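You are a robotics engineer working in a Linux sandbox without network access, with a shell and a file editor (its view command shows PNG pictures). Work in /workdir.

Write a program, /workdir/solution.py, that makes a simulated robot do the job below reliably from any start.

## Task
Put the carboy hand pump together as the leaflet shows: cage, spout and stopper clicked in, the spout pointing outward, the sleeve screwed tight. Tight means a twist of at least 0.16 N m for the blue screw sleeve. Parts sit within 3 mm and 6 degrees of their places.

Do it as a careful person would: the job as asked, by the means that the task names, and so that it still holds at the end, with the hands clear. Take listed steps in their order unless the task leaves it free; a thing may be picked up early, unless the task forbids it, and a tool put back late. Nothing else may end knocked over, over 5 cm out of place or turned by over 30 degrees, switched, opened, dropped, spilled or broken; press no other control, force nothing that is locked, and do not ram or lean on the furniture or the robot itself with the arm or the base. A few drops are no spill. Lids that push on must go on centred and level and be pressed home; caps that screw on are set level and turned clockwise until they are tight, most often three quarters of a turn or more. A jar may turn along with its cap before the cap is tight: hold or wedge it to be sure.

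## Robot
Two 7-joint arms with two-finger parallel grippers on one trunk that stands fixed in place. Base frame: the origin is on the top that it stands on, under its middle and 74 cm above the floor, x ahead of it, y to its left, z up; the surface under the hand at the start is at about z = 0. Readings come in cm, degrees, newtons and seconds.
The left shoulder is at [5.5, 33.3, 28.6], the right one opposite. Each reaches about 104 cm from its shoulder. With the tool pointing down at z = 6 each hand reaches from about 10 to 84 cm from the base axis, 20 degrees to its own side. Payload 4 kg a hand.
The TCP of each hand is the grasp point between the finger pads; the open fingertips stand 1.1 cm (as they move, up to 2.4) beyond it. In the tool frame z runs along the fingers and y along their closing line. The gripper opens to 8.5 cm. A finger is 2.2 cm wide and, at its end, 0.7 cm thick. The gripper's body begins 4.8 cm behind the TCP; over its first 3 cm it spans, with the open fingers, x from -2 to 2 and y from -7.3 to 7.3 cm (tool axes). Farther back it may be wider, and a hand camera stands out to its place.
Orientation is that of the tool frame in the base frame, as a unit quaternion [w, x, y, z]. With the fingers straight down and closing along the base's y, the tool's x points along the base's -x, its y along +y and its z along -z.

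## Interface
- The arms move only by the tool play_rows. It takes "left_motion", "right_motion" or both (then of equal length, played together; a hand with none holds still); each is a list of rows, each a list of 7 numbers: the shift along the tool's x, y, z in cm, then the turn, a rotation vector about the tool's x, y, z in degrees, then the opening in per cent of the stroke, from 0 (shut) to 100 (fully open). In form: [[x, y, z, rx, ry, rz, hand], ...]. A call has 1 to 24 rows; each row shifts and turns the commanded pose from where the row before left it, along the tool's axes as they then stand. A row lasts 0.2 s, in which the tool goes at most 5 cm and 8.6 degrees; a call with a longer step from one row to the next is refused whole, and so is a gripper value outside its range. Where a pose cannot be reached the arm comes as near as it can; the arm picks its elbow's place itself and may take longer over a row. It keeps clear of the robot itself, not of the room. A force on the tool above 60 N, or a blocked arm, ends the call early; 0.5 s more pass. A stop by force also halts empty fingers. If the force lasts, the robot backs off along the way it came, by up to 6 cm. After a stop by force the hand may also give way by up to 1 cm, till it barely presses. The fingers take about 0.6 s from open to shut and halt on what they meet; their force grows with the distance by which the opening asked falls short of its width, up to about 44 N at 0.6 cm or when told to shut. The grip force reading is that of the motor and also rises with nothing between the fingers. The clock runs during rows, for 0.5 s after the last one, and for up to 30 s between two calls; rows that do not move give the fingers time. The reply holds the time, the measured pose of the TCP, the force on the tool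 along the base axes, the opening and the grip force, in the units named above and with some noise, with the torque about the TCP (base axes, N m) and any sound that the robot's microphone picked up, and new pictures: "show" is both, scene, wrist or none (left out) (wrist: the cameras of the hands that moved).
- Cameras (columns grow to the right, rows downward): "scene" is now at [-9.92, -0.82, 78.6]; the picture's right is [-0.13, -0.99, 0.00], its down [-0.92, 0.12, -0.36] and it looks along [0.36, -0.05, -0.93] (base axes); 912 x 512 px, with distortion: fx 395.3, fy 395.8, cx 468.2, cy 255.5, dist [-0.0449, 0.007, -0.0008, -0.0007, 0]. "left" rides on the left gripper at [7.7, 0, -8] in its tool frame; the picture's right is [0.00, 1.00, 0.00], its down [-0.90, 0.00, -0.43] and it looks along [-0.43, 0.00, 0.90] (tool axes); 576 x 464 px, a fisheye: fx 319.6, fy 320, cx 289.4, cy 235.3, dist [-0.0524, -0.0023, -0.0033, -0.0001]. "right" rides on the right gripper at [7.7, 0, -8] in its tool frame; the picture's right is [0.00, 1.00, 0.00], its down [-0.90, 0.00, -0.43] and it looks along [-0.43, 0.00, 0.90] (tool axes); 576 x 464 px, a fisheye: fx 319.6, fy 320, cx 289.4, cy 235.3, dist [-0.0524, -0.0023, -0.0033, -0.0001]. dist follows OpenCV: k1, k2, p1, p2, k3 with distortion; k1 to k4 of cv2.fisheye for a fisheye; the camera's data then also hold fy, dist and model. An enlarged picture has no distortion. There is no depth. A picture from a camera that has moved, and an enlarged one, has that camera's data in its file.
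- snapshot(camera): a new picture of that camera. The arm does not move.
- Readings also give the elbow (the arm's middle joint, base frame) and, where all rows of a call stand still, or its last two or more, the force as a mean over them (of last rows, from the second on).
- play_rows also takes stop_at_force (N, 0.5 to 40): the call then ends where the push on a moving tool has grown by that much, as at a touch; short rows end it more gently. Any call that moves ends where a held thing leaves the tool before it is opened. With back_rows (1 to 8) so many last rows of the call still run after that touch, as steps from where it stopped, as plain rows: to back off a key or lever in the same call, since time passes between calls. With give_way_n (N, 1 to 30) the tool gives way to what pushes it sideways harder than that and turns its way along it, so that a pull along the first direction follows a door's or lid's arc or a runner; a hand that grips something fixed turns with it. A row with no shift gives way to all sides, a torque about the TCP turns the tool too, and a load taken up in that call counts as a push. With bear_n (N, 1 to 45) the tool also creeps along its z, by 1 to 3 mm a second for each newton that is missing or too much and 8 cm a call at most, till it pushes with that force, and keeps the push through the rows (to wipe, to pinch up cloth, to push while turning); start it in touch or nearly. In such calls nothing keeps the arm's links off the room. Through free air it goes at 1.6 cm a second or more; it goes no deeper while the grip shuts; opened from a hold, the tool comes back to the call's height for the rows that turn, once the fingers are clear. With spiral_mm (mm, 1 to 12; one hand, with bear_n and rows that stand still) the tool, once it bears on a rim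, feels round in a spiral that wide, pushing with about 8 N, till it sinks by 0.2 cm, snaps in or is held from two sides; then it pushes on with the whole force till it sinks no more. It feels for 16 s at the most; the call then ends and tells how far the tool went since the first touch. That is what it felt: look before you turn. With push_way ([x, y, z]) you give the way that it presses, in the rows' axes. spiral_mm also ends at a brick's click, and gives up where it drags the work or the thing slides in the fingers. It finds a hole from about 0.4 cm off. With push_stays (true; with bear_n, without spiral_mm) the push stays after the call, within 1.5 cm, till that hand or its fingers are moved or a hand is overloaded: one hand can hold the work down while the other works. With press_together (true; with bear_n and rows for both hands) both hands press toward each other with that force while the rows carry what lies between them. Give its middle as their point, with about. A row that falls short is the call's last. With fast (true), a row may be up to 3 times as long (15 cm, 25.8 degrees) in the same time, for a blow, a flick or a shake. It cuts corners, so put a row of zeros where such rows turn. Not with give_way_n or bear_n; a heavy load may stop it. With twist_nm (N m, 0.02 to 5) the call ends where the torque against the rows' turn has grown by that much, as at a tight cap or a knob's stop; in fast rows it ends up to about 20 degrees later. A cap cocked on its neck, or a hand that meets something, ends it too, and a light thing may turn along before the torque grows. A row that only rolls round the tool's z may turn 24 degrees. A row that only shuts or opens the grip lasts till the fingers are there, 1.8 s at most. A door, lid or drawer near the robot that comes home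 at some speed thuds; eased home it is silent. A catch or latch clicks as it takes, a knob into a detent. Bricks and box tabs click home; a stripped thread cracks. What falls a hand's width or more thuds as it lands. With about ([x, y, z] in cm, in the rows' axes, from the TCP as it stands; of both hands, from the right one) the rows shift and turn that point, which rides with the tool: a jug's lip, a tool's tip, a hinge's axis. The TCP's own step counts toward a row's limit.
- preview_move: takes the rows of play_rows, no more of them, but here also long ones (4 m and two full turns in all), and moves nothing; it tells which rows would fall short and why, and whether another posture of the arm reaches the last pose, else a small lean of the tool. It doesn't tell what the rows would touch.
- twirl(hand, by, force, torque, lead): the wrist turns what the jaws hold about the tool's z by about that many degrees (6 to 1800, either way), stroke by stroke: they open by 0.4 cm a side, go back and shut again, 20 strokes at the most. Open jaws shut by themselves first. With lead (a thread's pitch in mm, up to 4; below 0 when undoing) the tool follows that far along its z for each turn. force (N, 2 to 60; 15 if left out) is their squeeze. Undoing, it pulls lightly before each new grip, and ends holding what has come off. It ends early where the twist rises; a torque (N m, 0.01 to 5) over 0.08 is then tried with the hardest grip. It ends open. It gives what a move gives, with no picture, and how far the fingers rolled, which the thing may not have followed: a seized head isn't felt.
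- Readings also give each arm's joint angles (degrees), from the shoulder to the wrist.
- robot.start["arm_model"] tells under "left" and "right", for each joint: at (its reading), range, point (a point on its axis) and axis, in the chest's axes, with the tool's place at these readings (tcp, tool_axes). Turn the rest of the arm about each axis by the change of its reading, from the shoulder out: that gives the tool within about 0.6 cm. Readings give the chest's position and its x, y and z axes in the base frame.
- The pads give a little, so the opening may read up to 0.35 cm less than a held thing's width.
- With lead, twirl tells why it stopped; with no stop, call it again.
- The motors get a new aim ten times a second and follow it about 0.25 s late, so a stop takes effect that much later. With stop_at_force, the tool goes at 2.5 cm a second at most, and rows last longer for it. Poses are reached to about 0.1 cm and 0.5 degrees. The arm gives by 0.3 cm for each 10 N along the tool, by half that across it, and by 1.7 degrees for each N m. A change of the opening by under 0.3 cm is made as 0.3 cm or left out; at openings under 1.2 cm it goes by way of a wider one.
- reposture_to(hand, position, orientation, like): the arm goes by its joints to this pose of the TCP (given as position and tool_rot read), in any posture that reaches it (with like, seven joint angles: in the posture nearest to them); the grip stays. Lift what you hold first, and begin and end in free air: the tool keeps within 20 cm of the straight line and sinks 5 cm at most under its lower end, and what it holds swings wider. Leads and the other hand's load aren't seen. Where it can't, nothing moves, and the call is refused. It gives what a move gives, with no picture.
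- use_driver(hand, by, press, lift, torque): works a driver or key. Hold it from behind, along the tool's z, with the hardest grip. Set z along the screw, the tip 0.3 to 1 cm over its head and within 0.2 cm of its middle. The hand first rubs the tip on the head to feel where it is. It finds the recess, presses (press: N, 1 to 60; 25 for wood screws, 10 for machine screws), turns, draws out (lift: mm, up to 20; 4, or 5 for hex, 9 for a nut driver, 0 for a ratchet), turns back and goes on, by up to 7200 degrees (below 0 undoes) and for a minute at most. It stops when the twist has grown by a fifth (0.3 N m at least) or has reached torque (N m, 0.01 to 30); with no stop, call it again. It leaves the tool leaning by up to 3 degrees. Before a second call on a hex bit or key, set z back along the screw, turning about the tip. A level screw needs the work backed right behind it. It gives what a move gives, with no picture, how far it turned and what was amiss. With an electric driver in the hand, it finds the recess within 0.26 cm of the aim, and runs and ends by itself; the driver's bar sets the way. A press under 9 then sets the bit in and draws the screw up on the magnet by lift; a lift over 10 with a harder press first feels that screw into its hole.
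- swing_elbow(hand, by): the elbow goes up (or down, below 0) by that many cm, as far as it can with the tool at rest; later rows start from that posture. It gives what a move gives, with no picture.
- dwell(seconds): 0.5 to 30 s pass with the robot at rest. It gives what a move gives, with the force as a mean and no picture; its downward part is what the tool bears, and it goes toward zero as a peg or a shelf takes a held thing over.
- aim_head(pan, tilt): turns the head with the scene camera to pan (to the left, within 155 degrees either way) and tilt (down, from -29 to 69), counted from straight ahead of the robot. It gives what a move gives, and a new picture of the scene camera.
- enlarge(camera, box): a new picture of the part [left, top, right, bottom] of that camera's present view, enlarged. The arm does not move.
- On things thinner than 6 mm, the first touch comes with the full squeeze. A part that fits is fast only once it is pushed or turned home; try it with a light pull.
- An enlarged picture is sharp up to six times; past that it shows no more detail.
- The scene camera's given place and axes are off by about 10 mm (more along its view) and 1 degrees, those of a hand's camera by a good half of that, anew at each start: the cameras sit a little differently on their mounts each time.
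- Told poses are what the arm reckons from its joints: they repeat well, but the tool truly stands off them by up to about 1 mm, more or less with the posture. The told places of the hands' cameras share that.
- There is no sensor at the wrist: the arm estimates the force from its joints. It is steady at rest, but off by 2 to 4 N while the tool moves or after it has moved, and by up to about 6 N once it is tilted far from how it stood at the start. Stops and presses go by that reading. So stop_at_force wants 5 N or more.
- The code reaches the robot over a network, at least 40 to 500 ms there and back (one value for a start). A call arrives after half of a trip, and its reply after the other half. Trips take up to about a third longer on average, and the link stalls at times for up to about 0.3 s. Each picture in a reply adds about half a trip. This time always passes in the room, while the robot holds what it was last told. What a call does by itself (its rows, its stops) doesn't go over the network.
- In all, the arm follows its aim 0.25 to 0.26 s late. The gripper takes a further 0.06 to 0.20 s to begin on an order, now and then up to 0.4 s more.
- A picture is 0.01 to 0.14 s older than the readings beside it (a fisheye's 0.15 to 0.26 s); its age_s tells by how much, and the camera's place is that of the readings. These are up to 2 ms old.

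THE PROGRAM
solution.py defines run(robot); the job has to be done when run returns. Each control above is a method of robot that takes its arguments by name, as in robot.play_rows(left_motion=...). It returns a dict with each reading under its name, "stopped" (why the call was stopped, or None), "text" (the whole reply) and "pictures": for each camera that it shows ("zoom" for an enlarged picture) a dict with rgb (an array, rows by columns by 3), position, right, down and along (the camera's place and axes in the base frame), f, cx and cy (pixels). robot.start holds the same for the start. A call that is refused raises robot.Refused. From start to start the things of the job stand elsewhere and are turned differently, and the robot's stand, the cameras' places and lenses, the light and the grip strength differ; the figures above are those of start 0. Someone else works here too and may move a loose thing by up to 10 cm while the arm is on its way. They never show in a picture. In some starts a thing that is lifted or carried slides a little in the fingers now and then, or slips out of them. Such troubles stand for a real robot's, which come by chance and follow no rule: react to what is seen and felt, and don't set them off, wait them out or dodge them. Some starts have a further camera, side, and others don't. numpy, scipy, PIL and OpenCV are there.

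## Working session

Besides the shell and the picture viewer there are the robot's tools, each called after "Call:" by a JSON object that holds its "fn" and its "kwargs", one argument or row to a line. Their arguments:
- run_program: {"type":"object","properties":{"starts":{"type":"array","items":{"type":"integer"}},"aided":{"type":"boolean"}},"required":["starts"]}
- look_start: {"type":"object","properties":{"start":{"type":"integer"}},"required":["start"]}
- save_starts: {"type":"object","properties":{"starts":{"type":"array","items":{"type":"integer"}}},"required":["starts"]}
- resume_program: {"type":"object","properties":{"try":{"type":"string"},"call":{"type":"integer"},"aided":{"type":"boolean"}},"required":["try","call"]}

Start 0 reads:
time: 0.0
left_position: [42.2, 34.34, 36.93]
left_tool_rot: [0.001, 0.0, 1.0, 0.0]
left_ft_force: [0.0, 0.0, 0.0]
left_wrist_torque: [0.0, 0.0, 0.0]
left_gripper_width: 8.53
left_finger_force: 0.1
left_joint angles: [-57.1, 35.8, -98.9, 86.4, 35.7, 98.0, 141.9]
left_elbow: [18.0, 53.89, 63.11]
right_position: [37.66, -1.79, 26.26]
right_tool_rot: [0.001, 0.001, 1.0, 0.001]
right_ft_force: [0.0, 0.0, 0.0]
right_wrist_torque: [0.0, 0.0, 0.0]
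right_gripper_width: 8.53
right_finger_force: 0.2
right_joint angles: [42.1, 20.8, -3.4, 89.3, 1.3, 69.9, 134.2]
right_elbow: [17.4, -23.38, 67.9]
chest position: [-0.01, 0.0, 28.61]
chest axes: [[1.0, 0.0, 0.0], [0.0, 1.0, 0.0], [0.0, 0.0, 1.0]]
head pan, tilt: [-7.7, 68.8]
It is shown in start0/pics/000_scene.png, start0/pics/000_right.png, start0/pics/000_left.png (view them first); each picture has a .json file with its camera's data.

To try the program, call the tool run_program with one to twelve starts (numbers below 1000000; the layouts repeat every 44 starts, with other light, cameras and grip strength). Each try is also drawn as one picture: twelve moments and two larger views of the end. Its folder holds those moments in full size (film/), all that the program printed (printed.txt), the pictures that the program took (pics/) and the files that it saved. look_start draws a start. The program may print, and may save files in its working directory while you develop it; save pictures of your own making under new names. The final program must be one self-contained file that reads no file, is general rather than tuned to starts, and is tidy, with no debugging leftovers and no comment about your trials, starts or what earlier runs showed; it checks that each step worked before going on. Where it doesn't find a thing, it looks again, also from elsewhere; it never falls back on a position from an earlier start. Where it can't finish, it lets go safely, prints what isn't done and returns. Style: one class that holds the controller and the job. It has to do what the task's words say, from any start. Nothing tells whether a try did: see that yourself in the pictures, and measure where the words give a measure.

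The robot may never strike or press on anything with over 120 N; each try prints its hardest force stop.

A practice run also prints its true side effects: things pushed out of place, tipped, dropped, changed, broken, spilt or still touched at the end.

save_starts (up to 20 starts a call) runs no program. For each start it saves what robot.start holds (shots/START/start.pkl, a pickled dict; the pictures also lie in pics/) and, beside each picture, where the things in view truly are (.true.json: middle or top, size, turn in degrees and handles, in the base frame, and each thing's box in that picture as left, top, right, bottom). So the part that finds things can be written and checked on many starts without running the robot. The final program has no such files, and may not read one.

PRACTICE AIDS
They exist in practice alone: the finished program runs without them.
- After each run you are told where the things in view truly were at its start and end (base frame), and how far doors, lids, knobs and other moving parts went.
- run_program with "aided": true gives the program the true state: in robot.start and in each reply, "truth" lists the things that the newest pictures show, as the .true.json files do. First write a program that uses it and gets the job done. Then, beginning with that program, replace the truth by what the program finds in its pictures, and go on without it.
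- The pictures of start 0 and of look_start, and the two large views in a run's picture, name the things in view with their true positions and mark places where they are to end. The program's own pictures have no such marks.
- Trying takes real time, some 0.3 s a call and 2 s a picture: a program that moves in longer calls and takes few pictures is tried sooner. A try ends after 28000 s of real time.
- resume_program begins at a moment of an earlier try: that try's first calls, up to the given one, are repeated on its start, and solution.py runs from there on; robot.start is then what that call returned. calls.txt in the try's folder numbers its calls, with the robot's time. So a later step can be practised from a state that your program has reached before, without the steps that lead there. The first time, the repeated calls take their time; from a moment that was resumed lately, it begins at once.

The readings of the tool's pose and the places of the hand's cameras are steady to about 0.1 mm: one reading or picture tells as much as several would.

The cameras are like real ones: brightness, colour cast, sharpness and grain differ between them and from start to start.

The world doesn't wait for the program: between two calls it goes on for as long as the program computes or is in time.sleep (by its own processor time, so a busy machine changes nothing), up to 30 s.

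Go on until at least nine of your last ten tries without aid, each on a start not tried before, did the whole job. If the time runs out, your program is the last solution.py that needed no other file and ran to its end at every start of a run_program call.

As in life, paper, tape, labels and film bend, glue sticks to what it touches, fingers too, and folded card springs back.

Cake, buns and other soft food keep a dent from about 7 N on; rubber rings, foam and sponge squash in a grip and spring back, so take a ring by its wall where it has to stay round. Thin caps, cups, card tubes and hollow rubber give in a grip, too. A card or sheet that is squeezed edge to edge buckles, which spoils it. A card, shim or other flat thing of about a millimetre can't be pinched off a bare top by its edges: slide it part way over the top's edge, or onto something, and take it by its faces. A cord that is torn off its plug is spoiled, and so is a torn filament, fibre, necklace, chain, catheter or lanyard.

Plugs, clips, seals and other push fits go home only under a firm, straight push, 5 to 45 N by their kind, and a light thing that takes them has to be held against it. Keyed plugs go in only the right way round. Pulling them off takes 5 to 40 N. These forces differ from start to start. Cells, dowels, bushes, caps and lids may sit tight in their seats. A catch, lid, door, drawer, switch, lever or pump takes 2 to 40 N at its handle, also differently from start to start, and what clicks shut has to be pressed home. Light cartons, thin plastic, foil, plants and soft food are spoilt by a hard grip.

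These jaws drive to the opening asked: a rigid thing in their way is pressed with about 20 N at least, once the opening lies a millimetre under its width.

```bash
cd /workdir; ls -laR . | head -50; cat start0/pics/*.json; nproc; free -g; python3 -c "import cv2, numpy, scipy; print(cv2.__version__, numpy.__version__, scipy.__version__)"
```

```text
.:
total 16
drwxr-xr-x  4 agent agent 4096 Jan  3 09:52 .
drwxr-xr-x 22 root  root  4096 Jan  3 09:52 ..
drwxr-xr-x  2 agent agent 4096 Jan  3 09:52 pics
drwxr-xr-x  3 agent agent 4096 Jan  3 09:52 start0

./pics:
total 8
drwxr-xr-x 2 agent agent 4096 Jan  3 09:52 .
drwxr-xr-x 4 agent agent 4096 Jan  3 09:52 ..

./start0:
total 12
drwxr-xr-x 3 agent agent 4096 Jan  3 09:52 .
drwxr-xr-x 4 agent agent 4096 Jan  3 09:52 ..
drwxr-xr-x 2 agent agent 4096 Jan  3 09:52 pics

./start0/pics:
total 1472
drwxr-xr-x 2 agent agent   4096 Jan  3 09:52 .
drwxr-xr-x 3 agent agent   4096 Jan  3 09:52 ..
-rw-r--r-- 1 agent agent    271 Jan  1  1970 000_left.json
-rw-r--r-- 1 agent agent 396518 Jan  1  1970 000_left.png
-rw-r--r-- 1 agent agent    270 Jan  1  1970 000_right.json
-rw-r--r-- 1 agent agent 400839 Jan  1  1970 000_right.png
-rw-r--r-- 1 agent agent    272 Jan  1  1970 000_scene.json
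-rw-r--r-- 1 agent agent 687516 Jan  1  1970 000_scene.png
{"position": [34.51, 34.36, 44.93], "right": [-0.0015, 1.0, 0.0019], "down": [0.9018, 0.0005, 0.4322], "along": [0.4322, 0.0024, -0.9018], "f": 319.6, "cx": 289.4, "cy": 235.3, "fy": 320.0, "dist": [-0.0524, -0.0023, -0.0033, -0.0001], "model": "fisheye", "age_s": 0.193}{"position": [30.01, -1.66, 34.31], "right": [0.0007, 1.0, 0.003], "down": [0.9016, -0.0019, 0.4327], "along": [0.4327, 0.0023, -0.9016], "f": 319.6, "cx": 289.4, "cy": 235.3, "fy": 320.0, "dist": [-0.0524, -0.0023, -0.0033, -0.0001], "model": "fisheye", "age_s": 0.191}{"position": [-9.92, -0.82, 78.6], "right": [-0.1337, -0.991, 0.0], "down": [-0.9237, 0.1246, -0.3624], "along": [0.3591, -0.0485, -0.932], "f": 395.3, "cx": 468.2, "cy": 255.5, "fy": 395.8, "dist": [-0.0449, 0.007, -0.0008, -0.0007, 0], "model": "radial", "age_s": 0.027}2
               total        used        free      shared  buff/cache   available
Mem:               3           0           3           0           0           3
Swap:              0           0           0
4.12.0 2.3.5 1.16.1
```

View /workdir/start0/pics/000_scene.png

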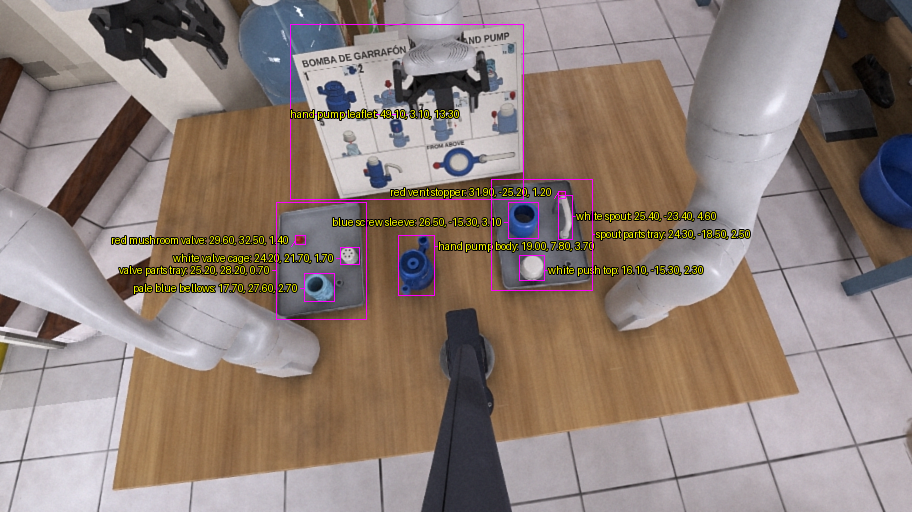

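View /workdir/start0/pics/000_right.png

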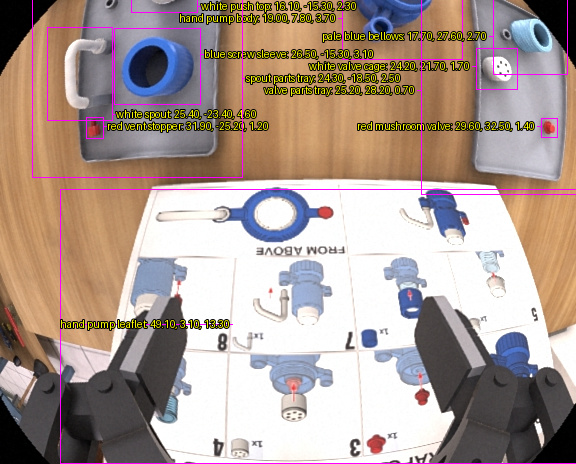

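View /workdir/start0/pics/000_left.png

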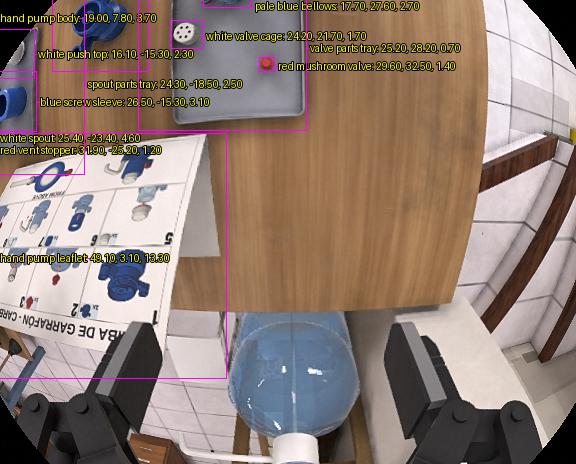

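Call:
{"fn": "save_starts", "kwargs": {
  "starts": [0,1,2,3,4,5,6,7,8,9,10,11,12,13,14,15,16,17,18,19]
}}

```text
shots/0: start.pkl, pics/000_scene.true.json, pics/000_right.true.json, pics/000_left.true.json
shots/1: start.pkl, pics/000_scene.true.json, pics/000_right.true.json, pics/000_left.true.json, pics/000_side.true.json
shots/2: start.pkl, pics/000_scene.true.json, pics/000_right.true.json, pics/000_left.true.json, pics/000_side.true.json
shots/3: start.pkl, pics/000_scene.true.json, pics/000_right.true.json, pics/000_left.true.json
shots/4: start.pkl, pics/000_scene.true.json, pics/000_right.true.json, pics/000_left.true.json
shots/5: start.pkl, pics/000_scene.true.json, pics/000_right.true.json, pics/000_left.true.json, pics/000_side.true.json
shots/6: start.pkl, pics/000_scene.true.json, pics/000_right.true.json, pics/000_left.true.json, pics/000_side.true.json
shots/7: start.pkl, pics/000_scene.true.json, pics/000_right.true.json, pics/000_left.true.json
shots/8: start.pkl, pics/000_scene.true.json, pics/000_right.true.json, pics/000_left.true.json
shots/9: start.pkl, pics/000_scene.true.json, pics/000_right.true.json, pics/000_left.true.json, pics/000_side.true.json
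shots/10: start.pkl, pics/000_scene.true.json, pics/000_right.true.json, pics/000_left.true.json, pics/000_side.true.json
shots/11: start.pkl, pics/000_scene.true.json, pics/000_right.true.json, pics/000_left.true.json, pics/000_side.true.json
shots/12: start.pkl, pics/000_scene.true.json, pics/000_right.true.json, pics/000_left.true.json, pics/000_side.true.json
shots/13: start.pkl, pics/000_scene.true.json, pics/000_right.true.json, pics/000_left.true.json, pics/000_side.true.json
shots/14: start.pkl, pics/000_scene.true.json, pics/000_right.true.json, pics/000_left.true.json
shots/15: start.pkl, pics/000_scene.true.json, pics/000_right.true.json, pics/000_left.true.json, pics/000_side.true.json
shots/16: start.pkl, pics/000_scene.true.json, pics/000_right.true.json, pics/000_left.true.json
shots/17: start.pkl, pics/000_scene.true.json, pics/000_right.true.json, pics/000_left.true.json, pics/000_side.true.json
shots/18: start.pkl, pics/000_scene.true.json, pics/000_right.true.json, pics/000_left.true.json, pics/000_side.true.json
shots/19: start.pkl, pics/000_scene.true.json, pics/000_right.true.json, pics/000_left.true.json, pics/000_side.true.json
```

Call:
{"fn": "look_start", "kwargs": {
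  "start": 1
}}

```text
time: 0.0
left_position: [53.73, 8.33, 32.43]
left_tool_rot: [0.0, 0.0, 1.0, 0.0]
left_ft_force: [0.0, 0.0, 0.0]
left_wrist_torque: [0.0, 0.0, 0.0]
left_gripper_width: 8.51
left_finger_force: 0.1
left_joint angles: [12.3, 35.2, -31.3, 58.8, 17.4, 90.0, 141.3]
left_elbow: [29.59, 28.49, 63.19]
right_position: [46.11, -28.76, 35.53]
right_tool_rot: [0.001, 0.0, 1.0, 0.0]
right_ft_force: [0.0, 0.0, 0.0]
right_wrist_torque: [0.0, 0.0, 0.0]
right_gripper_width: 8.51
right_finger_force: 0.1
right_joint angles: [-41.1, 29.3, -77.7, 81.9, 28.7, 91.1, 145.7]
right_elbow: [20.39, -47.01, 65.6]
chest position: [0.01, 0.01, 28.57]
chest axes: [[1.0, 0.0, 0.0], [0.0, 1.0, 0.0], [0.0, 0.0, 1.0]]
pictures: runs/002_start1/pics/000_scene.png, runs/002_start1/pics/000_right.png, runs/002_start1/pics/000_left.png, runs/002_start1/pics/000_side.png
```

```bash
cd /workdir; cat shots/0/pics/000_scene.true.json; echo; ls shots/0 shots/1/pics; python3 -c "
import pickle
d=pickle.load(open('shots/1/start.pkl','rb'))
for k,v in d.items():
    if k=='pictures':
        for c,p in v.items(): print(c,{a:(b if a!='rgb' else b.shape) for a,b in p.items()})
    else: print(k,repr(v))
"
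```

```text
{"time_s": 0.0, "things": [{"name": "hand pump body", "centre": [19.0, 7.8, 3.7], "size": [12.2, 6.8, 7.3], "yaw": -25.0, "tilt": 0, "foot_top_z": [0.0, 7.3], "box": [398, 235, 434, 295]}, {"name": "red mushroom valve", "centre": [29.6, 32.5, 1.4], "size": [1.9, 1.9, 2.0], "yaw": -9.0, "tilt": 0, "foot_top_z": [0.4, 2.4], "box": [295, 235, 305, 244]}, {"name": "pale blue bellows", "centre": [17.7, 27.6, 2.7], "size": [4.5, 4.5, 4.6], "yaw": 82.0, "tilt": 0, "foot_top_z": [0.4, 5.0], "box": [304, 273, 334, 301]}, {"name": "white push top", "centre": [16.1, -15.3, 2.3], "size": [4.9, 4.9, 3.7], "yaw": 162.0, "tilt": 0, "foot_top_z": [0.4, 4.1], "box": [519, 255, 544, 280]}, {"name": "white valve cage", "centre": [24.2, 21.7, 1.7], "size": [3.0, 3.0, 2.6], "yaw": -35.0, "tilt": 0, "foot_top_z": [0.4, 3.0], "box": [340, 247, 359, 264]}, {"name": "blue screw sleeve", "centre": [26.5, -15.3, 3.1], "size": [6.0, 6.0, 5.3], "yaw": -169.0, "tilt": 0, "foot_top_z": [0.4, 5.7], "box": [508, 202, 538, 238]}, {"name": "white spout", "centre": [25.4, -23.4, 4.6], "size": [8.1, 1.8, 8.1], "yaw": -2.0, "tilt": 1, "foot_top_z": [0.5, 8.8], "box": [558, 195, 572, 239]}, {"name": "red vent stopper", "centre": [31.9, -25.2, 1.2], "size": [1.6, 1.6, 2.0], "yaw": 130.0, "tilt": 90, "foot_top_z": [0.4, 2.0], "box": [558, 191, 565, 198]}, {"name": "hand pump leaflet", "centre": [49.1, 3.1, 13.3], "size": [42.0, 19.3, 26.5], "yaw": -89.0, "tilt": 0, "foot_top_z": [0.0, 26.5], "box": [290, 24, 523, 199]}, {"name": "spout parts tray", "centre": [24.3, -18.5, 2.5], "size": [18.0, 24.0, 5.0], "yaw": -92.0, "tilt": 0, "foot_top_z": [0.0, 5.1], "box": [491, 179, 592, 290]}, {"name": "valve parts tray", "centre": [25.2, 28.2, 0.7], "size": [18.0, 24.0, 1.3], "yaw": -89.0, "tilt": 0, "foot_top_z":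 [0.0, 1.3], "box": [276, 202, 366, 319]}]}
shots/0:
pics
start.pkl

shots/1/pics:
000_left.json
000_left.png
000_left.true.json
000_right.json
000_right.png
000_right.true.json
000_scene.json
000_scene.png
000_scene.true.json
000_side.json
000_side.png
000_side.true.json
stopped None
text 'time: 0.0\nleft_position: [53.73, 8.33, 32.43]\nleft_tool_rot: [0.0, 0.0, 1.0, 0.0]\nleft_ft_force: [0.0, 0.0, 0.0]\nleft_wrist_torque: [0.0, 0.0, 0.0]\nleft_gripper_width: 8.51\nleft_finger_force: 0.1\nleft_joint angles: [12.3, 35.2, -31.3, 58.8, 17.4, 90.0, 141.3]\nleft_elbow: [29.59, 28.49, 63.19]\nright_position: [46.11, -28.76, 35.53]\nright_tool_rot: [0.001, 0.0, 1.0, 0.0]\nright_ft_force: [0.0, 0.0, 0.0]\nright_wrist_torque: [0.0, 0.0, 0.0]\nright_gripper_width: 8.51\nright_finger_force: 0.1\nright_joint angles: [-41.1, 29.3, -77.7, 81.9, 28.7, 91.1, 145.7]\nright_elbow: [20.39, -47.01, 65.6]\nchest position: [0.01, 0.01, 28.57]\nchest axes: [[1.0, 0.0, 0.0], [0.0, 1.0, 0.0], [0.0, 0.0, 1.0]]'
time 0.0
left_position [53.73, 8.33, 32.43]
left_tool_rot [0.0, 0.0, 1.0, 0.0]
left_ft_force [0.0, 0.0, 0.0]
left_wrist_torque [0.0, 0.0, 0.0]
left_gripper_width 8.51
left_finger_force 0.1
left_joint angles [12.3, 35.2, -31.3, 58.8, 17.4, 90.0, 141.3]
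left_elbow [29.59, 28.49, 63.19]
right_position [46.11, -28.76, 35.53]
right_tool_rot [0.001, 0.0, 1.0, 0.0]
right_ft_force [0.0, 0.0, 0.0]
right_wrist_torque [0.0, 0.0, 0.0]
right_gripper_width 8.51
right_finger_force 0.1
right_joint angles [-41.1, 29.3, -77.7, 81.9, 28.7, 91.1, 145.7]
right_elbow [20.39, -47.01, 65.6]
chest position [0.01, 0.01, 28.57]
chest axes [[1.0, 0.0, 0.0], [0.0, 1.0, 0.0], [0.0, 0.0, 1.0]]
scene {'position': array([-58.76,  33.7 , 124.35]), 'right': array([-0.6509, -0.7592,  0.    ]), 'down': array([-0.4437,  0.3804, -0.8114]), 'along': array([ 0.616 , -0.5282, -0.5844]), 'f': 422.4, 'cx': 468.2, 'cy': 255.5, 'fy': 422.9, 'dist': array([-0.0449,  0.007 , -0.0008, -0.0007,  0.    ]), 'model': 'radial', 'age_s': 0.13, 'rgb': (512, 912, 3)}
right {'position': array([ 38.47, -28.61,  43.64]), 'right': array([-4.e-04,  1.e+00, -1.e-04]), 'down': array([9.020e-01, 4.000e-04, 4.318e-01]), 'along': array([ 0.4318,  0.    , -0.902 ]), 'f': 319.6, 'cx': 289.4, 'cy': 235.3, 'fy': 320.0, 'dist': array([-0.0524, -0.0023, -0.0033, -0.0001]), 'model': 'fisheye', 'age_s': 0.184, 'rgb': (464, 576, 3)}
left {'position': array([46.04,  8.36, 40.44]), 'right': array([ 3.e-04,  1.e+00, -6.e-04]), 'down': array([ 9.024e-01, -1.000e-04,  4.310e-01]), 'along': array([ 4.310e-01, -6.000e-04, -9.024e-01]), 'f': 319.6, 'cx': 289.4, 'cy': 235.3, 'fy': 320.0, 'dist': array([-0.0524, -0.0023, -0.0033, -0.0001]), 'model': 'fisheye', 'age_s': 0.215, 'rgb': (464, 576, 3)}
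side {'position': array([-103.42,   92.84,  135.04]), 'right': array([-0.7221, -0.6918,  0.    ]), 'down': array([-0.305 ,  0.3184, -0.8975]), 'along': array([ 0.6209, -0.6481, -0.4409]), 'f': 535.4, 'cx': 323.4, 'cy': 209.6, 'fy': 536.6, 'dist': array([ 0.0422, -0.0144, -0.0006, -0.0003,  0.    ]), 'model': 'radial', 'age_s': 0.096, 'rgb': (408, 648, 3)}
arm_model {'left': {'at': [12.32, 35.2, -31.3, 58.83, 17.43, 90.03, 141.31], 'range': [[-175.0, 175.0], [-126.0, 126.0], [-175.0, 175.0], [2.0, 145.0], [-175.0, 175.0], [-117.0, 117.0], [-175.0, 175.0]], 'point': [[6.0, 33.0, -12.83], [6.11, 33.53, 0.0], [18.1, 31.56, 17.19], [29.57, 28.5, 34.58], [45.45, 14.99, 34.8], [53.7, 8.35, 34.82], [53.7, 8.33, 18.07]], 'axis': [[0.0, 0.0, -1.0], [0.2134, 0.977, 0.0], [0.5632, -0.123, 0.8171], [0.5971, 0.7442, -0.2995], [0.7803, -0.6255, 0.0016], [0.6255, 0.7803, 0.0001], [0.0008, -0.0006, -1.0]], 'slides': [False, False, False, False, False, False, False], 'tcp': [53.72, 8.32, 3.87], 'tool_axes': [[-1.0, 0.0004, -0.0008], [0.0004, 1.0, -0.0006], [0.0008, -0.0006, -1.0]]}, 'right': {'at': [-41.06, 29.33, -77.73, 81.9, 28.66, 91.06, 145.7], 'range': [[-175.0, 175.0], [-126.0, 126.0], [-175.0, 175.0], [2.0, 145.0], [-175.0, 175.0], [-117.0, 117.0], [-175.0, 175.0]], 'point': [[6.0, -33.0, -12.83], [5.65, -33.41, 0.0], [13.0, -40.66, 18.34], [20.45, -46.97, 36.99], [37.34, -34.76, 37.71], [46.08, -28.77, 37.92], [46.1, -28.76, 21.17]], 'axis': [[0.0, 0.0, 1.0], [0.6568, 0.754, 0.0], [-0.3694, 0.3218, -0.8718], [-0.5028, 0.7198, 0.4787], [-0.8258, -0.5636, -0.0198], [-0.5637, 0.826, -0.001], [-0.0016, 0.0001, 1.0]], 'slides': [False, False, False, False, False, False, False], 'tcp': [46.12, -28.76, 6.97], 'tool_axes': [[-1.0, -0.0003, -0.0016], [-0.0003, 1.0, -0.0001], [0.0016, -0.0001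, -1.0]]}}
```

View /workdir/runs/002_start1/pics/000_scene.png

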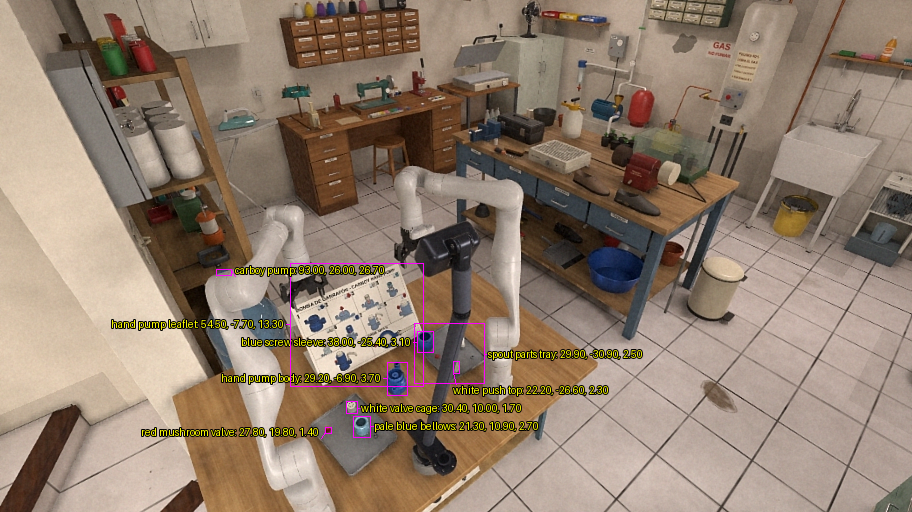

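View /workdir/runs/002_start1/pics/000_side.png

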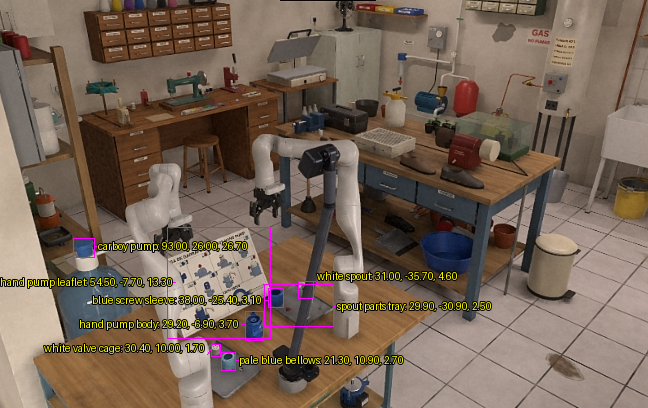

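Call:
{"fn": "save_starts", "kwargs": {
  "starts": [20,21,22,23,24,25,26,27]
}}

```text
shots/20: start.pkl, pics/000_scene.true.json, pics/000_right.true.json, pics/000_left.true.json
shots/21: start.pkl, pics/000_scene.true.json, pics/000_right.true.json, pics/000_left.true.json, pics/000_side.true.json
shots/22: start.pkl, pics/000_scene.true.json, pics/000_right.true.json, pics/000_left.true.json, pics/000_side.true.json
shots/23: start.pkl, pics/000_scene.true.json, pics/000_right.true.json, pics/000_left.true.json
shots/24: start.pkl, pics/000_scene.true.json, pics/000_right.true.json, pics/000_left.true.json
shots/25: start.pkl, pics/000_scene.true.json, pics/000_right.true.json, pics/000_left.true.json
shots/26: start.pkl, pics/000_scene.true.json, pics/000_right.true.json, pics/000_left.true.json
shots/27: start.pkl, pics/000_scene.true.json, pics/000_right.true.json, pics/000_left.true.json, pics/000_side.true.json
```

```bash
cd /workdir; cat > lay.py <<'E'
import json,glob,pickle,numpy as np
short={'hand pump body':'body','red mushroom valve':'valve','pale blue bellows':'bell','white push top':'top','white valve cage':'cage','blue screw sleeve':'slv','white spout':'spout','red vent stopper':'stop','hand pump leaflet':'leaf','spout parts tray':'trayS','valve parts tray':'trayV'}
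for s in range(20):
    T={}
    for f in glob.glob(f'shots/{s}/pics/*.true.json'):
        for t in json.load(open(f))['things']: T[t['name']]=t
    d=pickle.load(open(f'shots/{s}/start.pkl','rb'))
    print(s,'cam',np.round(d['pictures']['scene']['position']),'head' if 'head pan, tilt' in d else '', 'L',np.round(d['left_position']),'R',np.round(d['right_position']), 'sh',d['arm_model']['left']['point'][0])
    print('   ',' '.join(f"{v}({T[k]['centre'][0]:.0f},{T[k]['centre'][1]:.0f},{T[k]['yaw']:.0f})" for k,v in short.items() if k in T), [k for k in T if k not in short])
E
python3 lay.py
```

```text
0 cam [-10.  -1.  79.] head L [42. 34. 37.] R [38. -2. 26.] sh [6.0, 33.0, -12.83]
    body(19,8,-25) valve(30,32,-9) bell(18,28,82) top(16,-15,162) cage(24,22,-35) slv(26,-15,-169) spout(25,-23,-2) stop(32,-25,130) leaf(49,3,-89) trayS(24,-18,-92) trayV(25,28,-89) []
1 cam [-59.  34. 124.]  L [54.  8. 32.] R [ 46. -29.  36.] sh [6.0, 33.0, -12.83]
    body(29,-7,-37) valve(28,20,105) bell(21,11,36) top(22,-27,89) cage(30,10,71) slv(38,-25,179) spout(31,-36,-2) stop(30,-26,-106) leaf(54,-8,-92) trayS(30,-31,-92) ['carboy pump']
2 cam [-61.  34. 140.]  L [43. 15. 28.] R [ 49. -24.  31.] sh [6.0, 33.0, -12.83]
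    body(30,-4,151) valve(31,14,-67) bell(32,23,124) top(22,-26,-78) cage(22,19,-68) slv(33,-26,-74) spout(31,-33,12) stop(22,-35,-78) leaf(54,-8,-88) trayS(29,-29,-78) trayV(28,18,-88) []
3 cam [-9. -3. 79.] head L [45. 11. 31.] R [ 46. -28.  33.] sh [6.0, 33.0, -12.83]
    body(28,-8,171) valve(27,14,164) bell(36,21,-123) top(26,-26,-109) cage(21,10,-149) slv(35,-24,-82) spout(31,-34,8) stop(24,-32,76) leaf(55,-8,-93) trayS(29,-29,-82) trayV(30,16,-90) []
4 cam [-10.   0.  79.] head L [45.  9. 29.] R [ 54. -42.  27.] sh [6.0, 33.0, -12.83]
    body(24,-7,-159) valve(30,20,172) bell(30,9,-91) top(28,-26,159) cage(23,12,19) slv(36,-27,-90) spout(31,-35,0) stop(24,-34,57) leaf(55,-6,-94) trayS(30,-30,-90) trayV(28,15,-78) []
5 cam [-35.  92. 135.]  L [54. -3. 31.] R [ 45. -51.  37.] sh [6.0, 33.0, -12.83]
    body(24,-17,13) valve(23,12,20) bell(29,6,-13) top(22,-34,-84) cage(24,18,-161) slv(35,-32,-84) spout(31,-41,6) stop(28,-35,-25) leaf(54,-2,-92) trayS(29,-37,-84) []
6 cam [-9.  1. 79.] head L [46. 29. 27.] R [38. -3. 27.] sh [6.0, 33.0, -12.83]
    body(30,2,115) valve(26,26,109) bell(35,30,-173) top(22,-15,-32) cage(22,27,80) slv(35,-17,-12) spout(31,-24,2) stop(23,-23,23) leaf(54,5,-87) trayS(29,-19,-88) trayV(29,28,-91) []
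7 cam [-9.  2. 80.] head L [48. 25. 29.] R [ 47. -27.  30.] sh [6.0, 33.0, -12.83]
    body(46,-4,-56) valve(27,-8,160) bell(29,-2,-5) top(66,-3,-91) cage(22,8,-37) slv(64,8,144) spout(74,-1,83) stop(71,-7,-77) leaf(45,24,0) trayS(69,-2,-6) trayV(27,-1,-4) []
8 cam [-10.  -0.  79.] head L [54.  2. 29.] R [ 51. -43.  34.] sh [6.0, 33.0, -12.83]
    body(27,-10,-79) valve(36,14,32) bell(30,8,-43) top(22,-31,38) cage(22,17,176) slv(35,-34,92) spout(31,-42,-3) stop(29,-37,108) leaf(55,-11,-92) trayS(30,-37,-93) trayV(30,10,-90) ['carboy pump']
9 cam [-9. -1. 79.] head L [46. 29. 28.] R [45. -9. 31.] sh [6.0, 33.0, -12.83]
    body(20,2,-25) valve(16,28,65) bell(32,17,-53) top(18,-23,-85) cage(21,25,157) slv(30,-22,86) spout(27,-31,5) stop(17,-32,-85) leaf(50,6,-92) trayS(25,-26,-85) trayV(24,23,-91) ['carboy pump']
10 cam [-93.  52. 133.]  L [36.  9. 36.] R [ 44. -33.  30.] sh [6.0, 33.0, -12.83]
    body(28,-8,143) valve(28,22,-28) bell(27,13,21) top(23,-31,-87) cage(35,18,-111) slv(33,-27,-73) spout(30,-37,17) stop(28,-30,-144) leaf(55,-4,-93) trayS(28,-32,-73) trayV(27,16,-94) []
11 cam [-76. 132. 137.]  L [51. 40. 28.] R [37. -4. 30.] sh [6.0, 33.0, -12.83]
    body(30,2,148) valve(29,31,156) bell(29,25,27) top(22,-15,165) cage(22,33,1) slv(35,-20,-170) spout(32,-26,2) stop(22,-24,-79) leaf(54,-0,-90) trayS(30,-22,-88) trayV(28,28,-84) ['carboy pump']
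12 cam [-148.  129.  148.]  L [49. 32. 33.] R [37. -5. 32.] sh [6.0, 33.0, -12.83]
    body(25,2,100) valve(23,23,54) bell(34,30,12) top(27,-16,-40) cage(32,23,80) slv(37,-19,-97) spout(30,-27,-7) stop(23,-24,160) leaf(55,4,-90) trayS(30,-22,-97) trayV(27,26,-107) ['carboy pump']
13 cam [ 26. 160. 141.]  L [44. 14. 27.] R [ 40. -23.  37.] sh [6.0, 33.0, -12.83]
    body(28,-7,157) valve(30,21,78) bell(39,10,162) top(22,-26,-81) cage(21,19,101) slv(34,-28,-108) spout(27,-35,-18) stop(30,-23,-54) leaf(54,-8,-90) trayS(27,-30,-108) trayV(30,16,-90) []
14 cam [-9. -1. 79.] head L [44. 12. 31.] R [ 47. -27.  28.] sh [6.0, 33.0, -12.83]
    body(25,-9,149) valve(29,23,-21) bell(29,12,139) top(23,-26,-90) cage(36,20,-167) slv(33,-24,-25) spout(30,-35,0) stop(21,-35,-90) leaf(54,-5,-91) trayS(29,-30,-90) trayV(30,17,-92) []
15 cam [-48.  34. 138.]  L [46.  2. 37.] R [ 38. -26.  33.] sh [6.0, 33.0, -12.83]
    body(25,-15,40) valve(21,12,174) bell(36,15,77) top(21,-31,-96) cage(35,9,-166) slv(31,-31,-177) spout(28,-41,-6) stop(22,-37,33) leaf(55,-11,-86) trayS(27,-36,-96) trayV(29,12,-102) []
16 cam [-79.  25. 146.]  L [43. 33. 31.] R [37. -8. 33.] sh [6.0, 33.0, -12.83]
    body(28,2,-153) valve(21,30,128) bell(33,25,-126) top(22,-18,77) cage(21,23,-57) slv(34,-18,-49) spout(31,-25,0) stop(27,-17,-100) leaf(55,5,-87) trayS(30,-20,-90) trayV(30,25,-92) []
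17 cam [-81.  61. 143.]  L [44. 14. 28.] R [ 48. -26.  32.] sh [6.0, 33.0, -12.83]
    body(26,-8,-86) valve(23,18,167) bell(29,20,106) top(27,-24,67) cage(22,11,-148) slv(35,-24,-90) spout(30,-33,0) stop(22,-25,-67) leaf(55,-3,-92) trayS(29,-28,-90) trayV(24,14,-84) []
18 cam [-9. -1. 79.] head L [42. 20. 30.] R [ 43. -15.  30.] sh [6.0, 33.0, -12.83]
    body(27,4,-116) valve(32,30,-25) bell(33,21,-142) top(22,-18,89) cage(24,16,5) slv(33,-15,144) spout(31,-25,3) stop(23,-24,69) leaf(55,1,-88) trayS(30,-20,-87) trayV(29,25,-77) []
19 cam [-80.  28. 145.]  L [54. 40. 28.] R [37. -4. 33.] sh [6.0, 33.0, -12.83]
    body(29,7,-56) valve(31,30,-27) bell(37,20,-84) top(26,-21,-108) cage(26,32,140) slv(36,-17,-83) spout(31,-26,7) stop(22,-27,-83) leaf(55,2,-90) trayS(30,-21,-83) trayV(30,26,-90) ['carboy pump']
```

```bash
cd /workdir; sed -i 's/range(20)/range(20,28)/' lay.py; python3 lay.py; cat > solution.py <<'E'
import numpy as np
def run(robot):
    print(robot.start.keys())
    r=robot.play_rows(right_motion=[[0,-4.5,0,0,0,0,100]]*7)
    print(r)
    robot.enlarge(camera='scene',box=[290,20,530,200])
    for b in ([295,30,415,120],[400,25,525,115],[310,90,430,180],[410,85,530,175],[330,130,530,205],[380,225,455,300],[275,200,375,325],[485,175,600,295]):
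        robot.enlarge(camera='scene',box=b)
E
```

```text
20 cam [-9. -1. 80.] head L [44. 45. 26.] R [37. -5. 30.] sh [6.0, 33.0, -12.83]
    body(24,4,57) valve(27,20,30) bell(29,28,-77) top(23,-19,-158) cage(23,32,-162) slv(33,-20,39) spout(32,-26,-1) stop(22,-26,-91) leaf(55,-1,-91) trayS(31,-22,-91) trayV(28,26,-83) []
21 cam [-57.  71. 134.]  L [54.  1. 29.] R [ 50. -52.  32.] sh [6.0, 33.0, -12.83]
    body(26,-13,-63) valve(31,4,-71) bell(33,11,128) top(25,-31,31) cage(21,8,57) slv(38,-30,-113) spout(31,-38,-3) stop(22,-38,-93) leaf(54,-10,-89) trayS(30,-34,-93) trayV(30,7,-85) ['carboy pump']
22 cam [-31.  60. 141.]  L [46. 29. 27.] R [36. -9. 33.] sh [6.0, 33.0, -12.83]
    body(27,2,-140) valve(24,29,-115) bell(28,21,-81) top(21,-21,-176) cage(29,29,-153) slv(33,-18,113) spout(30,-26,0) stop(26,-21,164) leaf(55,0,-88) trayS(29,-22,-90) trayV(29,22,-96) []
23 cam [-103.   35.  150.]  L [36. 10. 36.] R [ 42. -19.  33.] sh [6.0, 33.0, -12.83]
    body(28,-8,-53) valve(23,12,-12) bell(38,16,-128) top(21,-31,6) cage(31,18,79) slv(32,-27,36) spout(31,-37,5) stop(30,-34,30) leaf(54,-7,-90) trayS(30,-32,-85) trayV(30,14,-87) []
24 cam [-9.  0. 79.] head L [34. 17. 36.] R [ 45. -11.  27.] sh [6.0, 33.0, -12.83]
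    body(25,-3,140) valve(30,16,-38) bell(32,27,-154) top(24,-24,-155) cage(26,21,-79) slv(37,-22,-91) spout(32,-30,-1) stop(30,-19,-11) leaf(55,9,-91) trayS(30,-26,-91) trayV(29,21,-80) []
25 cam [-8. -0. 80.] head L [35. 13. 37.] R [ 49. -23.  28.] sh [6.0, 33.0, -12.83]
    body(24,-3,-79) valve(34,22,155) bell(36,11,-40) top(24,-27,-90) cage(23,17,-42) slv(35,-25,87) spout(30,-35,3) stop(21,-35,-87) leaf(55,-6,-85) trayS(29,-30,-87) trayV(28,16,-93) []
26 cam [-9. -0. 79.] head L [47. 42. 29.] R [37. -8. 34.] sh [6.0, 33.0, -12.83]
    body(31,0,97) valve(28,24,164) bell(39,32,151) top(24,-15,-124) cage(21,32,36) slv(34,-16,-87) spout(30,-25,3) stop(23,-24,45) leaf(55,6,-91) trayS(28,-20,-87) trayV(30,30,-97) []
27 cam [-9.  0. 79.] head L [45. 31. 33.] R [46. -6. 27.] sh [6.0, 33.0, -12.83]
    body(25,1,-23) valve(24,29,-41) bell(27,23,-88) top(24,-14,-51) cage(29,29,8) slv(33,-14,64) spout(30,-24,7) stop(23,-26,67) leaf(53,4,-91) trayS(28,-20,-83) trayV(26,26,-100) []
```

Call:
{"fn": "run_program", "kwargs": {
  "starts": [0],
  "aided": true
}}

```text
start 0: the program ran to its end; ended at 8 s after 10 calls; force stops 0; side effects: none; picture: runs/004_start0/film.png
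truly, at the start (base frame, cm): hand pump body middle [19.0, 7.8, 3.7], turned -25.0 degrees; red mushroom valve middle [29.6, 32.5, 1.4], turned -9.0 degrees; pale blue bellows middle [17.7, 27.6, 2.7], turned 82.0 degrees; white push top middle [16.1, -15.3, 2.3], turned 162.0 degrees; white valve cage middle [24.2, 21.7, 1.7], turned -35.0 degrees; blue screw sleeve middle [26.5, -15.3, 3.1], turned -169.0 degrees; white spout middle [25.4, -23.4, 4.6], turned -2.0 degrees; red vent stopper middle [31.9, -25.2, 1.2], turned 130.0 degrees; hand pump leaflet middle [49.1, 3.1, 13.3], turned -89.0 degrees; spout parts tray middle [24.3, -18.5, 2.5], turned -92.0 degrees; valve parts tray middle [25.2, 28.2, 0.7], turned -89.0 degrees
truly, at the end (base frame, cm): hand pump body middle [19.0, 7.8, 3.7], turned -25.0 degrees; red mushroom valve middle [29.6, 32.5, 1.4], turned -9.0 degrees; pale blue bellows middle [17.7, 27.6, 2.7], turned 82.0 degrees; white push top middle [16.1, -15.3, 2.3], turned 162.0 degrees; white valve cage middle [24.2, 21.7, 1.7], turned -35.0 degrees; blue screw sleeve middle [26.5, -15.3, 3.1], turned -169.0 degrees; white spout middle [25.4, -23.4, 4.6], turned -2.0 degrees; red vent stopper middle [31.9, -25.2, 1.2], turned 130.0 degrees; spout parts tray middle [24.3, -18.5, 2.5], turned -92.0 degrees; valve parts tray middle [25.2, 28.2, 0.7], turned -89.0 degrees; hand pump leaflet middle [49.1, 3.1, 13.3], turned -89.0 degrees
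ion: [-0.01, 0.0, 28.61]\nchest axes: [[1.0, 0.0, 0.0], [0.0, 1.0, 0.0], [0.0, 0.0, 1.0]]\nhead pan, tilt: [-7.7, 68.8]", 'time': 3.2, 'left_position': [42.2, 34.34, 36.92], 'left_tool_rot': [0.001, 0.0, 1.0, 0.0], 'left_ft_force': [0.0, -0.3, 0.0], 'left_wrist_torque': [0.1, 0.04, 0.03], 'left_gripper_width': 8.53, 'left_finger_force': 0.1, 'left_joint angles': [-57.1, 35.8, -98.9, 86.4, 35.7, 98.0, 141.9], 'left_elbow': [18.0, 53.89, 63.11], 'right_position': [37.57, -33.3, 26.2], 'right_tool_rot': [0.001, 0.001, 1.0, 0.001], 'right_ft_force': [-0.2, -1.8, 2.0], 'right_wrist_torque': [0.26, -0.05, -0.07], 'right_gripper_width': 8.53, 'right_finger_force': 0.1, 'right_joint angles': [-38.0, 6.8, -40.8, 110.0, 4.8, 64.9, 175.3], 'right_elbow': [9.19, -36.42, 70.38], "right joints allow a turn about the tool's z of": [350.0, 0.0], 'chest position': [-0.01, 0.0, 28.61], 'chest axes': [[1.0, 0.0, 0.0], [0.0, 1.0, 0.0], [0.0, 0.0, 1.0]], 'head pan, tilt': [-7.7, 68.8], 'truth': [{'name': 'hand pump body', 'centre': [19.0, 7.8, 3.7], 'size': [12.2, 6.8, 7.3], 'yaw': -25.0, 'tilt': 0, 'foot_top_z': [0.0, 7.3]}, {'name': 'red mushroom valve', 'centre': [29.6, 32.5, 1.4], 'size': [1.9, 1.9, 2.0], 'yaw': -9.0, 'tilt': 0, 'foot_top_z': [0.4, 2.4]}, {'name': 'pale blue bellows', 'centre': [17.7, 27.6, 2.7], 'size': [4.5, 4.5, 4.6], 'yaw': 82.0, 'tilt': 0, 'foot_top_z': [0.4, 5.0]}, {'name': 'white push top', 'centre': [16.1, -15.3, 2.3], 'size': [4.9, 4.9, 3.7], 'yaw': 162.0, 'tilt': 0, 'foot_top_z': [0.4, 4.1]}, {'name': 'white valve cage', 'centre': [24.2, 21.7, 1.7], 'size': [3.0, 3.0, 2.6], 'yaw': -35.0, 'tilt': 0, 'foot_top_z': [0.4, 3.0]}, {'name': 'blue screw sleeve', 'centre': [26.5, -15.3, 3.1], 'size': [6.0, 6.0, 5.3], 'yaw': -169.0, 'tilt': 0, 'foot_top_z': [0.4, 5.7]},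 {'name': 'white spout', 'centre': [25.4, -23.4, 4.6], 'size': [8.1, 1.8, 8.1], 'yaw': -2.0, 'tilt': 1, 'foot_top_z': [0.5, 8.8]}, {'name': 'red vent stopper', 'centre': [31.9, -25.2, 1.2], 'size': [1.6, 1.6, 2.0], 'yaw': 130.0, 'tilt': 90, 'foot_top_z': [0.4, 2.0]}, {'name': 'spout parts tray', 'centre': [24.3, -18.5, 2.5], 'size': [18.0, 24.0, 5.0], 'yaw': -92.0, 'tilt': 0, 'foot_top_z': [0.0, 5.1]}, {'name': 'valve parts tray', 'centre': [25.2, 28.2, 0.7], 'size': [18.0, 24.0, 1.3], 'yaw': -89.0, 'tilt': 0, 'foot_top_z': [0.0, 1.3]}, {'name': 'hand pump leaflet', 'centre': [49.1, 3.1, 13.3], 'size': [42.0, 19.3, 26.5], 'yaw': -89.0, 'tilt': 0, 'foot_top_z': [0.0, 26.5]}], 'pictures': {}}
```

```bash
cd /workdir; ls runs/004_start0 runs/004_start0/pics; cat runs/004_start0/calls.txt; cat runs/004_start0/pics/002_zoom.json; head -c 1500 runs/004_start0/printed.txt
```

```text
runs/004_start0:
calls.txt
film
film.png
pics
printed.txt
solution.py

runs/004_start0/pics:
000_left.json
000_left.png
000_right.json
000_right.png
000_scene.json
000_scene.png
002_zoom.json
002_zoom.png
003_zoom.json
003_zoom.png
004_zoom.json
004_zoom.png
005_zoom.json
005_zoom.png
007_zoom.json
007_zoom.png
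008_zoom.json
008_zoom.png
009_zoom.json
009_zoom.png
010_zoom.json
010_zoom.png
011_zoom.json
011_zoom.png
1 3.2 s play_rows
2 3.6 s enlarge
3 4.1 s enlarge
4 4.7 s enlarge
5 5.2 s enlarge
6 5.7 s enlarge
7 6.3 s enlarge
8 6.9 s enlarge
9 7.4 s enlarge
10 7.9 s enlarge
{"position": [-9.92, -0.82, 78.6], "right": [-0.1337, -0.991, 0.0], "down": [-0.9237, 0.1246, -0.3624], "along": [0.3591, -0.0485, -0.932], "f": 1098.7, "cx": 621.5, "cy": 667.9, "age_s": 0.035}dict_keys(['stopped', 'text', 'time', 'left_position', 'left_tool_rot', 'left_ft_force', 'left_wrist_torque', 'left_gripper_width', 'left_finger_force', 'left_joint angles', 'left_elbow', 'right_position', 'right_tool_rot', 'right_ft_force', 'right_wrist_torque', 'right_gripper_width', 'right_finger_force', 'right_joint angles', 'right_elbow', 'chest position', 'chest axes', 'head pan, tilt', 'truth', 'pictures', 'arm_model'])
{'stopped': None, 'text': "time: 3.2\nleft_position: [42.2, 34.34, 36.92]\nleft_tool_rot: [0.001, 0.0, 1.0, 0.0]\nleft_ft_force: [0.0, -0.3, 0.0]\nleft_wrist_torque: [0.1, 0.04, 0.03]\nleft_gripper_width: 8.53\nleft_finger_force: 0.1\nleft_joint angles: [-57.1, 35.8, -98.9, 86.4, 35.7, 98.0, 141.9]\nleft_elbow: [18.0, 53.89, 63.11]\nright_position: [37.57, -33.3, 26.2]\nright_tool_rot: [0.001, 0.001, 1.0, 0.001]\nright_ft_force: [-0.2, -1.8, 2.0]\nright_wrist_torque: [0.26, -0.05, -0.07]\nright_gripper_width: 8.53\nright_finger_force: 0.1\nright_joint angles: [-38.0, 6.8, -40.8, 110.0, 4.8, 64.9, 175.3]\nright_elbow: [9.19, -36.42, 70.38]\nright joints allow a turn about the tool's z of: [350.0, 0.0]\nchest position: [-0.01, 0.0, 28.61]\nchest axes: [[1.0, 0.0, 0.0], [0.0, 1.0, 0.0], [0.0, 0.0, 1.0]]\nhead pan, tilt: [-7.7, 68.8]", 'time': 3.2, 'left_position': [42.2, 34.34, 36.92], 'left_tool_rot':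 [0.001, 0.0, 1.0, 0.0], 'left_ft_force': [0.0, -0.3, 0.0], 'left_wrist_torque': [0.1, 0.04, 0.03], 'left_gripper_width': 8.53, 'left_finger_force': 0.1, 'le
```

View /workdir/runs/004_start0/pics/002_zoom.png

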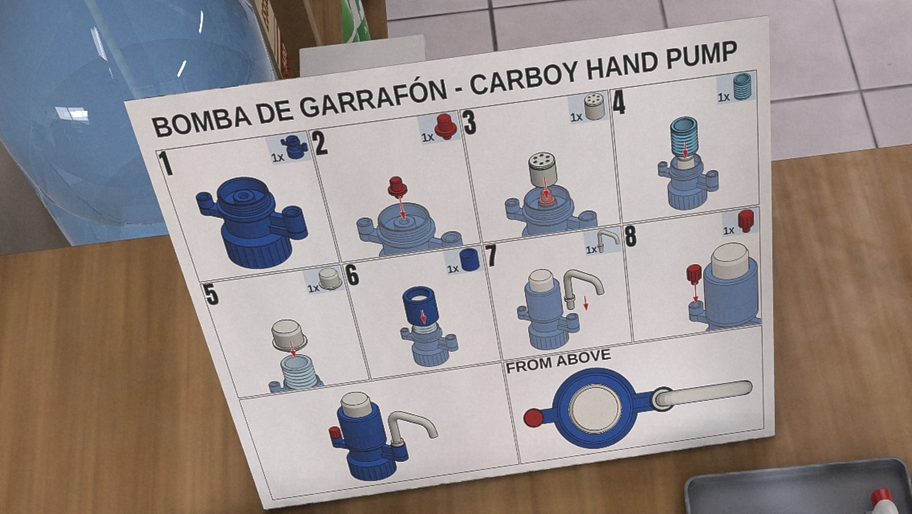

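```bash
cd /workdir; cat > mont.py <<'E'
import sys,cv2,numpy as np
def mont(files,out,cols=2,w=640):
    ims=[]
    for f in files:
        im=cv2.imread(f) if isinstance(f,str) else f
        im=cv2.resize(im,(w,int(im.shape[0]*w/im.shape[1])),interpolation=cv2.INTER_AREA if im.shape[1]>w else cv2.INTER_CUBIC)
        if isinstance(f,str): cv2.putText(im,f.split('/')[-1][:-4],(3,14),0,.5,(0,255,255),1)
        ims.append(im)
    h=max(i.shape[0] for i in ims)
    ims=[np.pad(i,((0,h-i.shape[0]),(0,0),(0,0))) for i in ims]
    while len(ims)%cols: ims.append(ims[0]*0)
    cv2.imwrite(out,np.vstack([np.hstack(ims[i:i+cols]) for i in range(0,len(ims),cols)]))
if __name__=='__main__':
    mont(sys.argv[4:],sys.argv[1],int(sys.argv[2]),int(sys.argv[3]))
E
P=runs/004_start0/pics; python3 mont.py m.png 2 700 $P/003* $P/004* $P/005* $P/007* 2>&1 | tail -1; python3 mont.py m.png 2 700 $P/00{3,4,5,7}_zoom.png;  python3 mont.py m2.png 2 700 $P/0{08,09,10,11}_zoom.png
```

```text
AttributeError: 'NoneType' object has no attribute 'shape'
```

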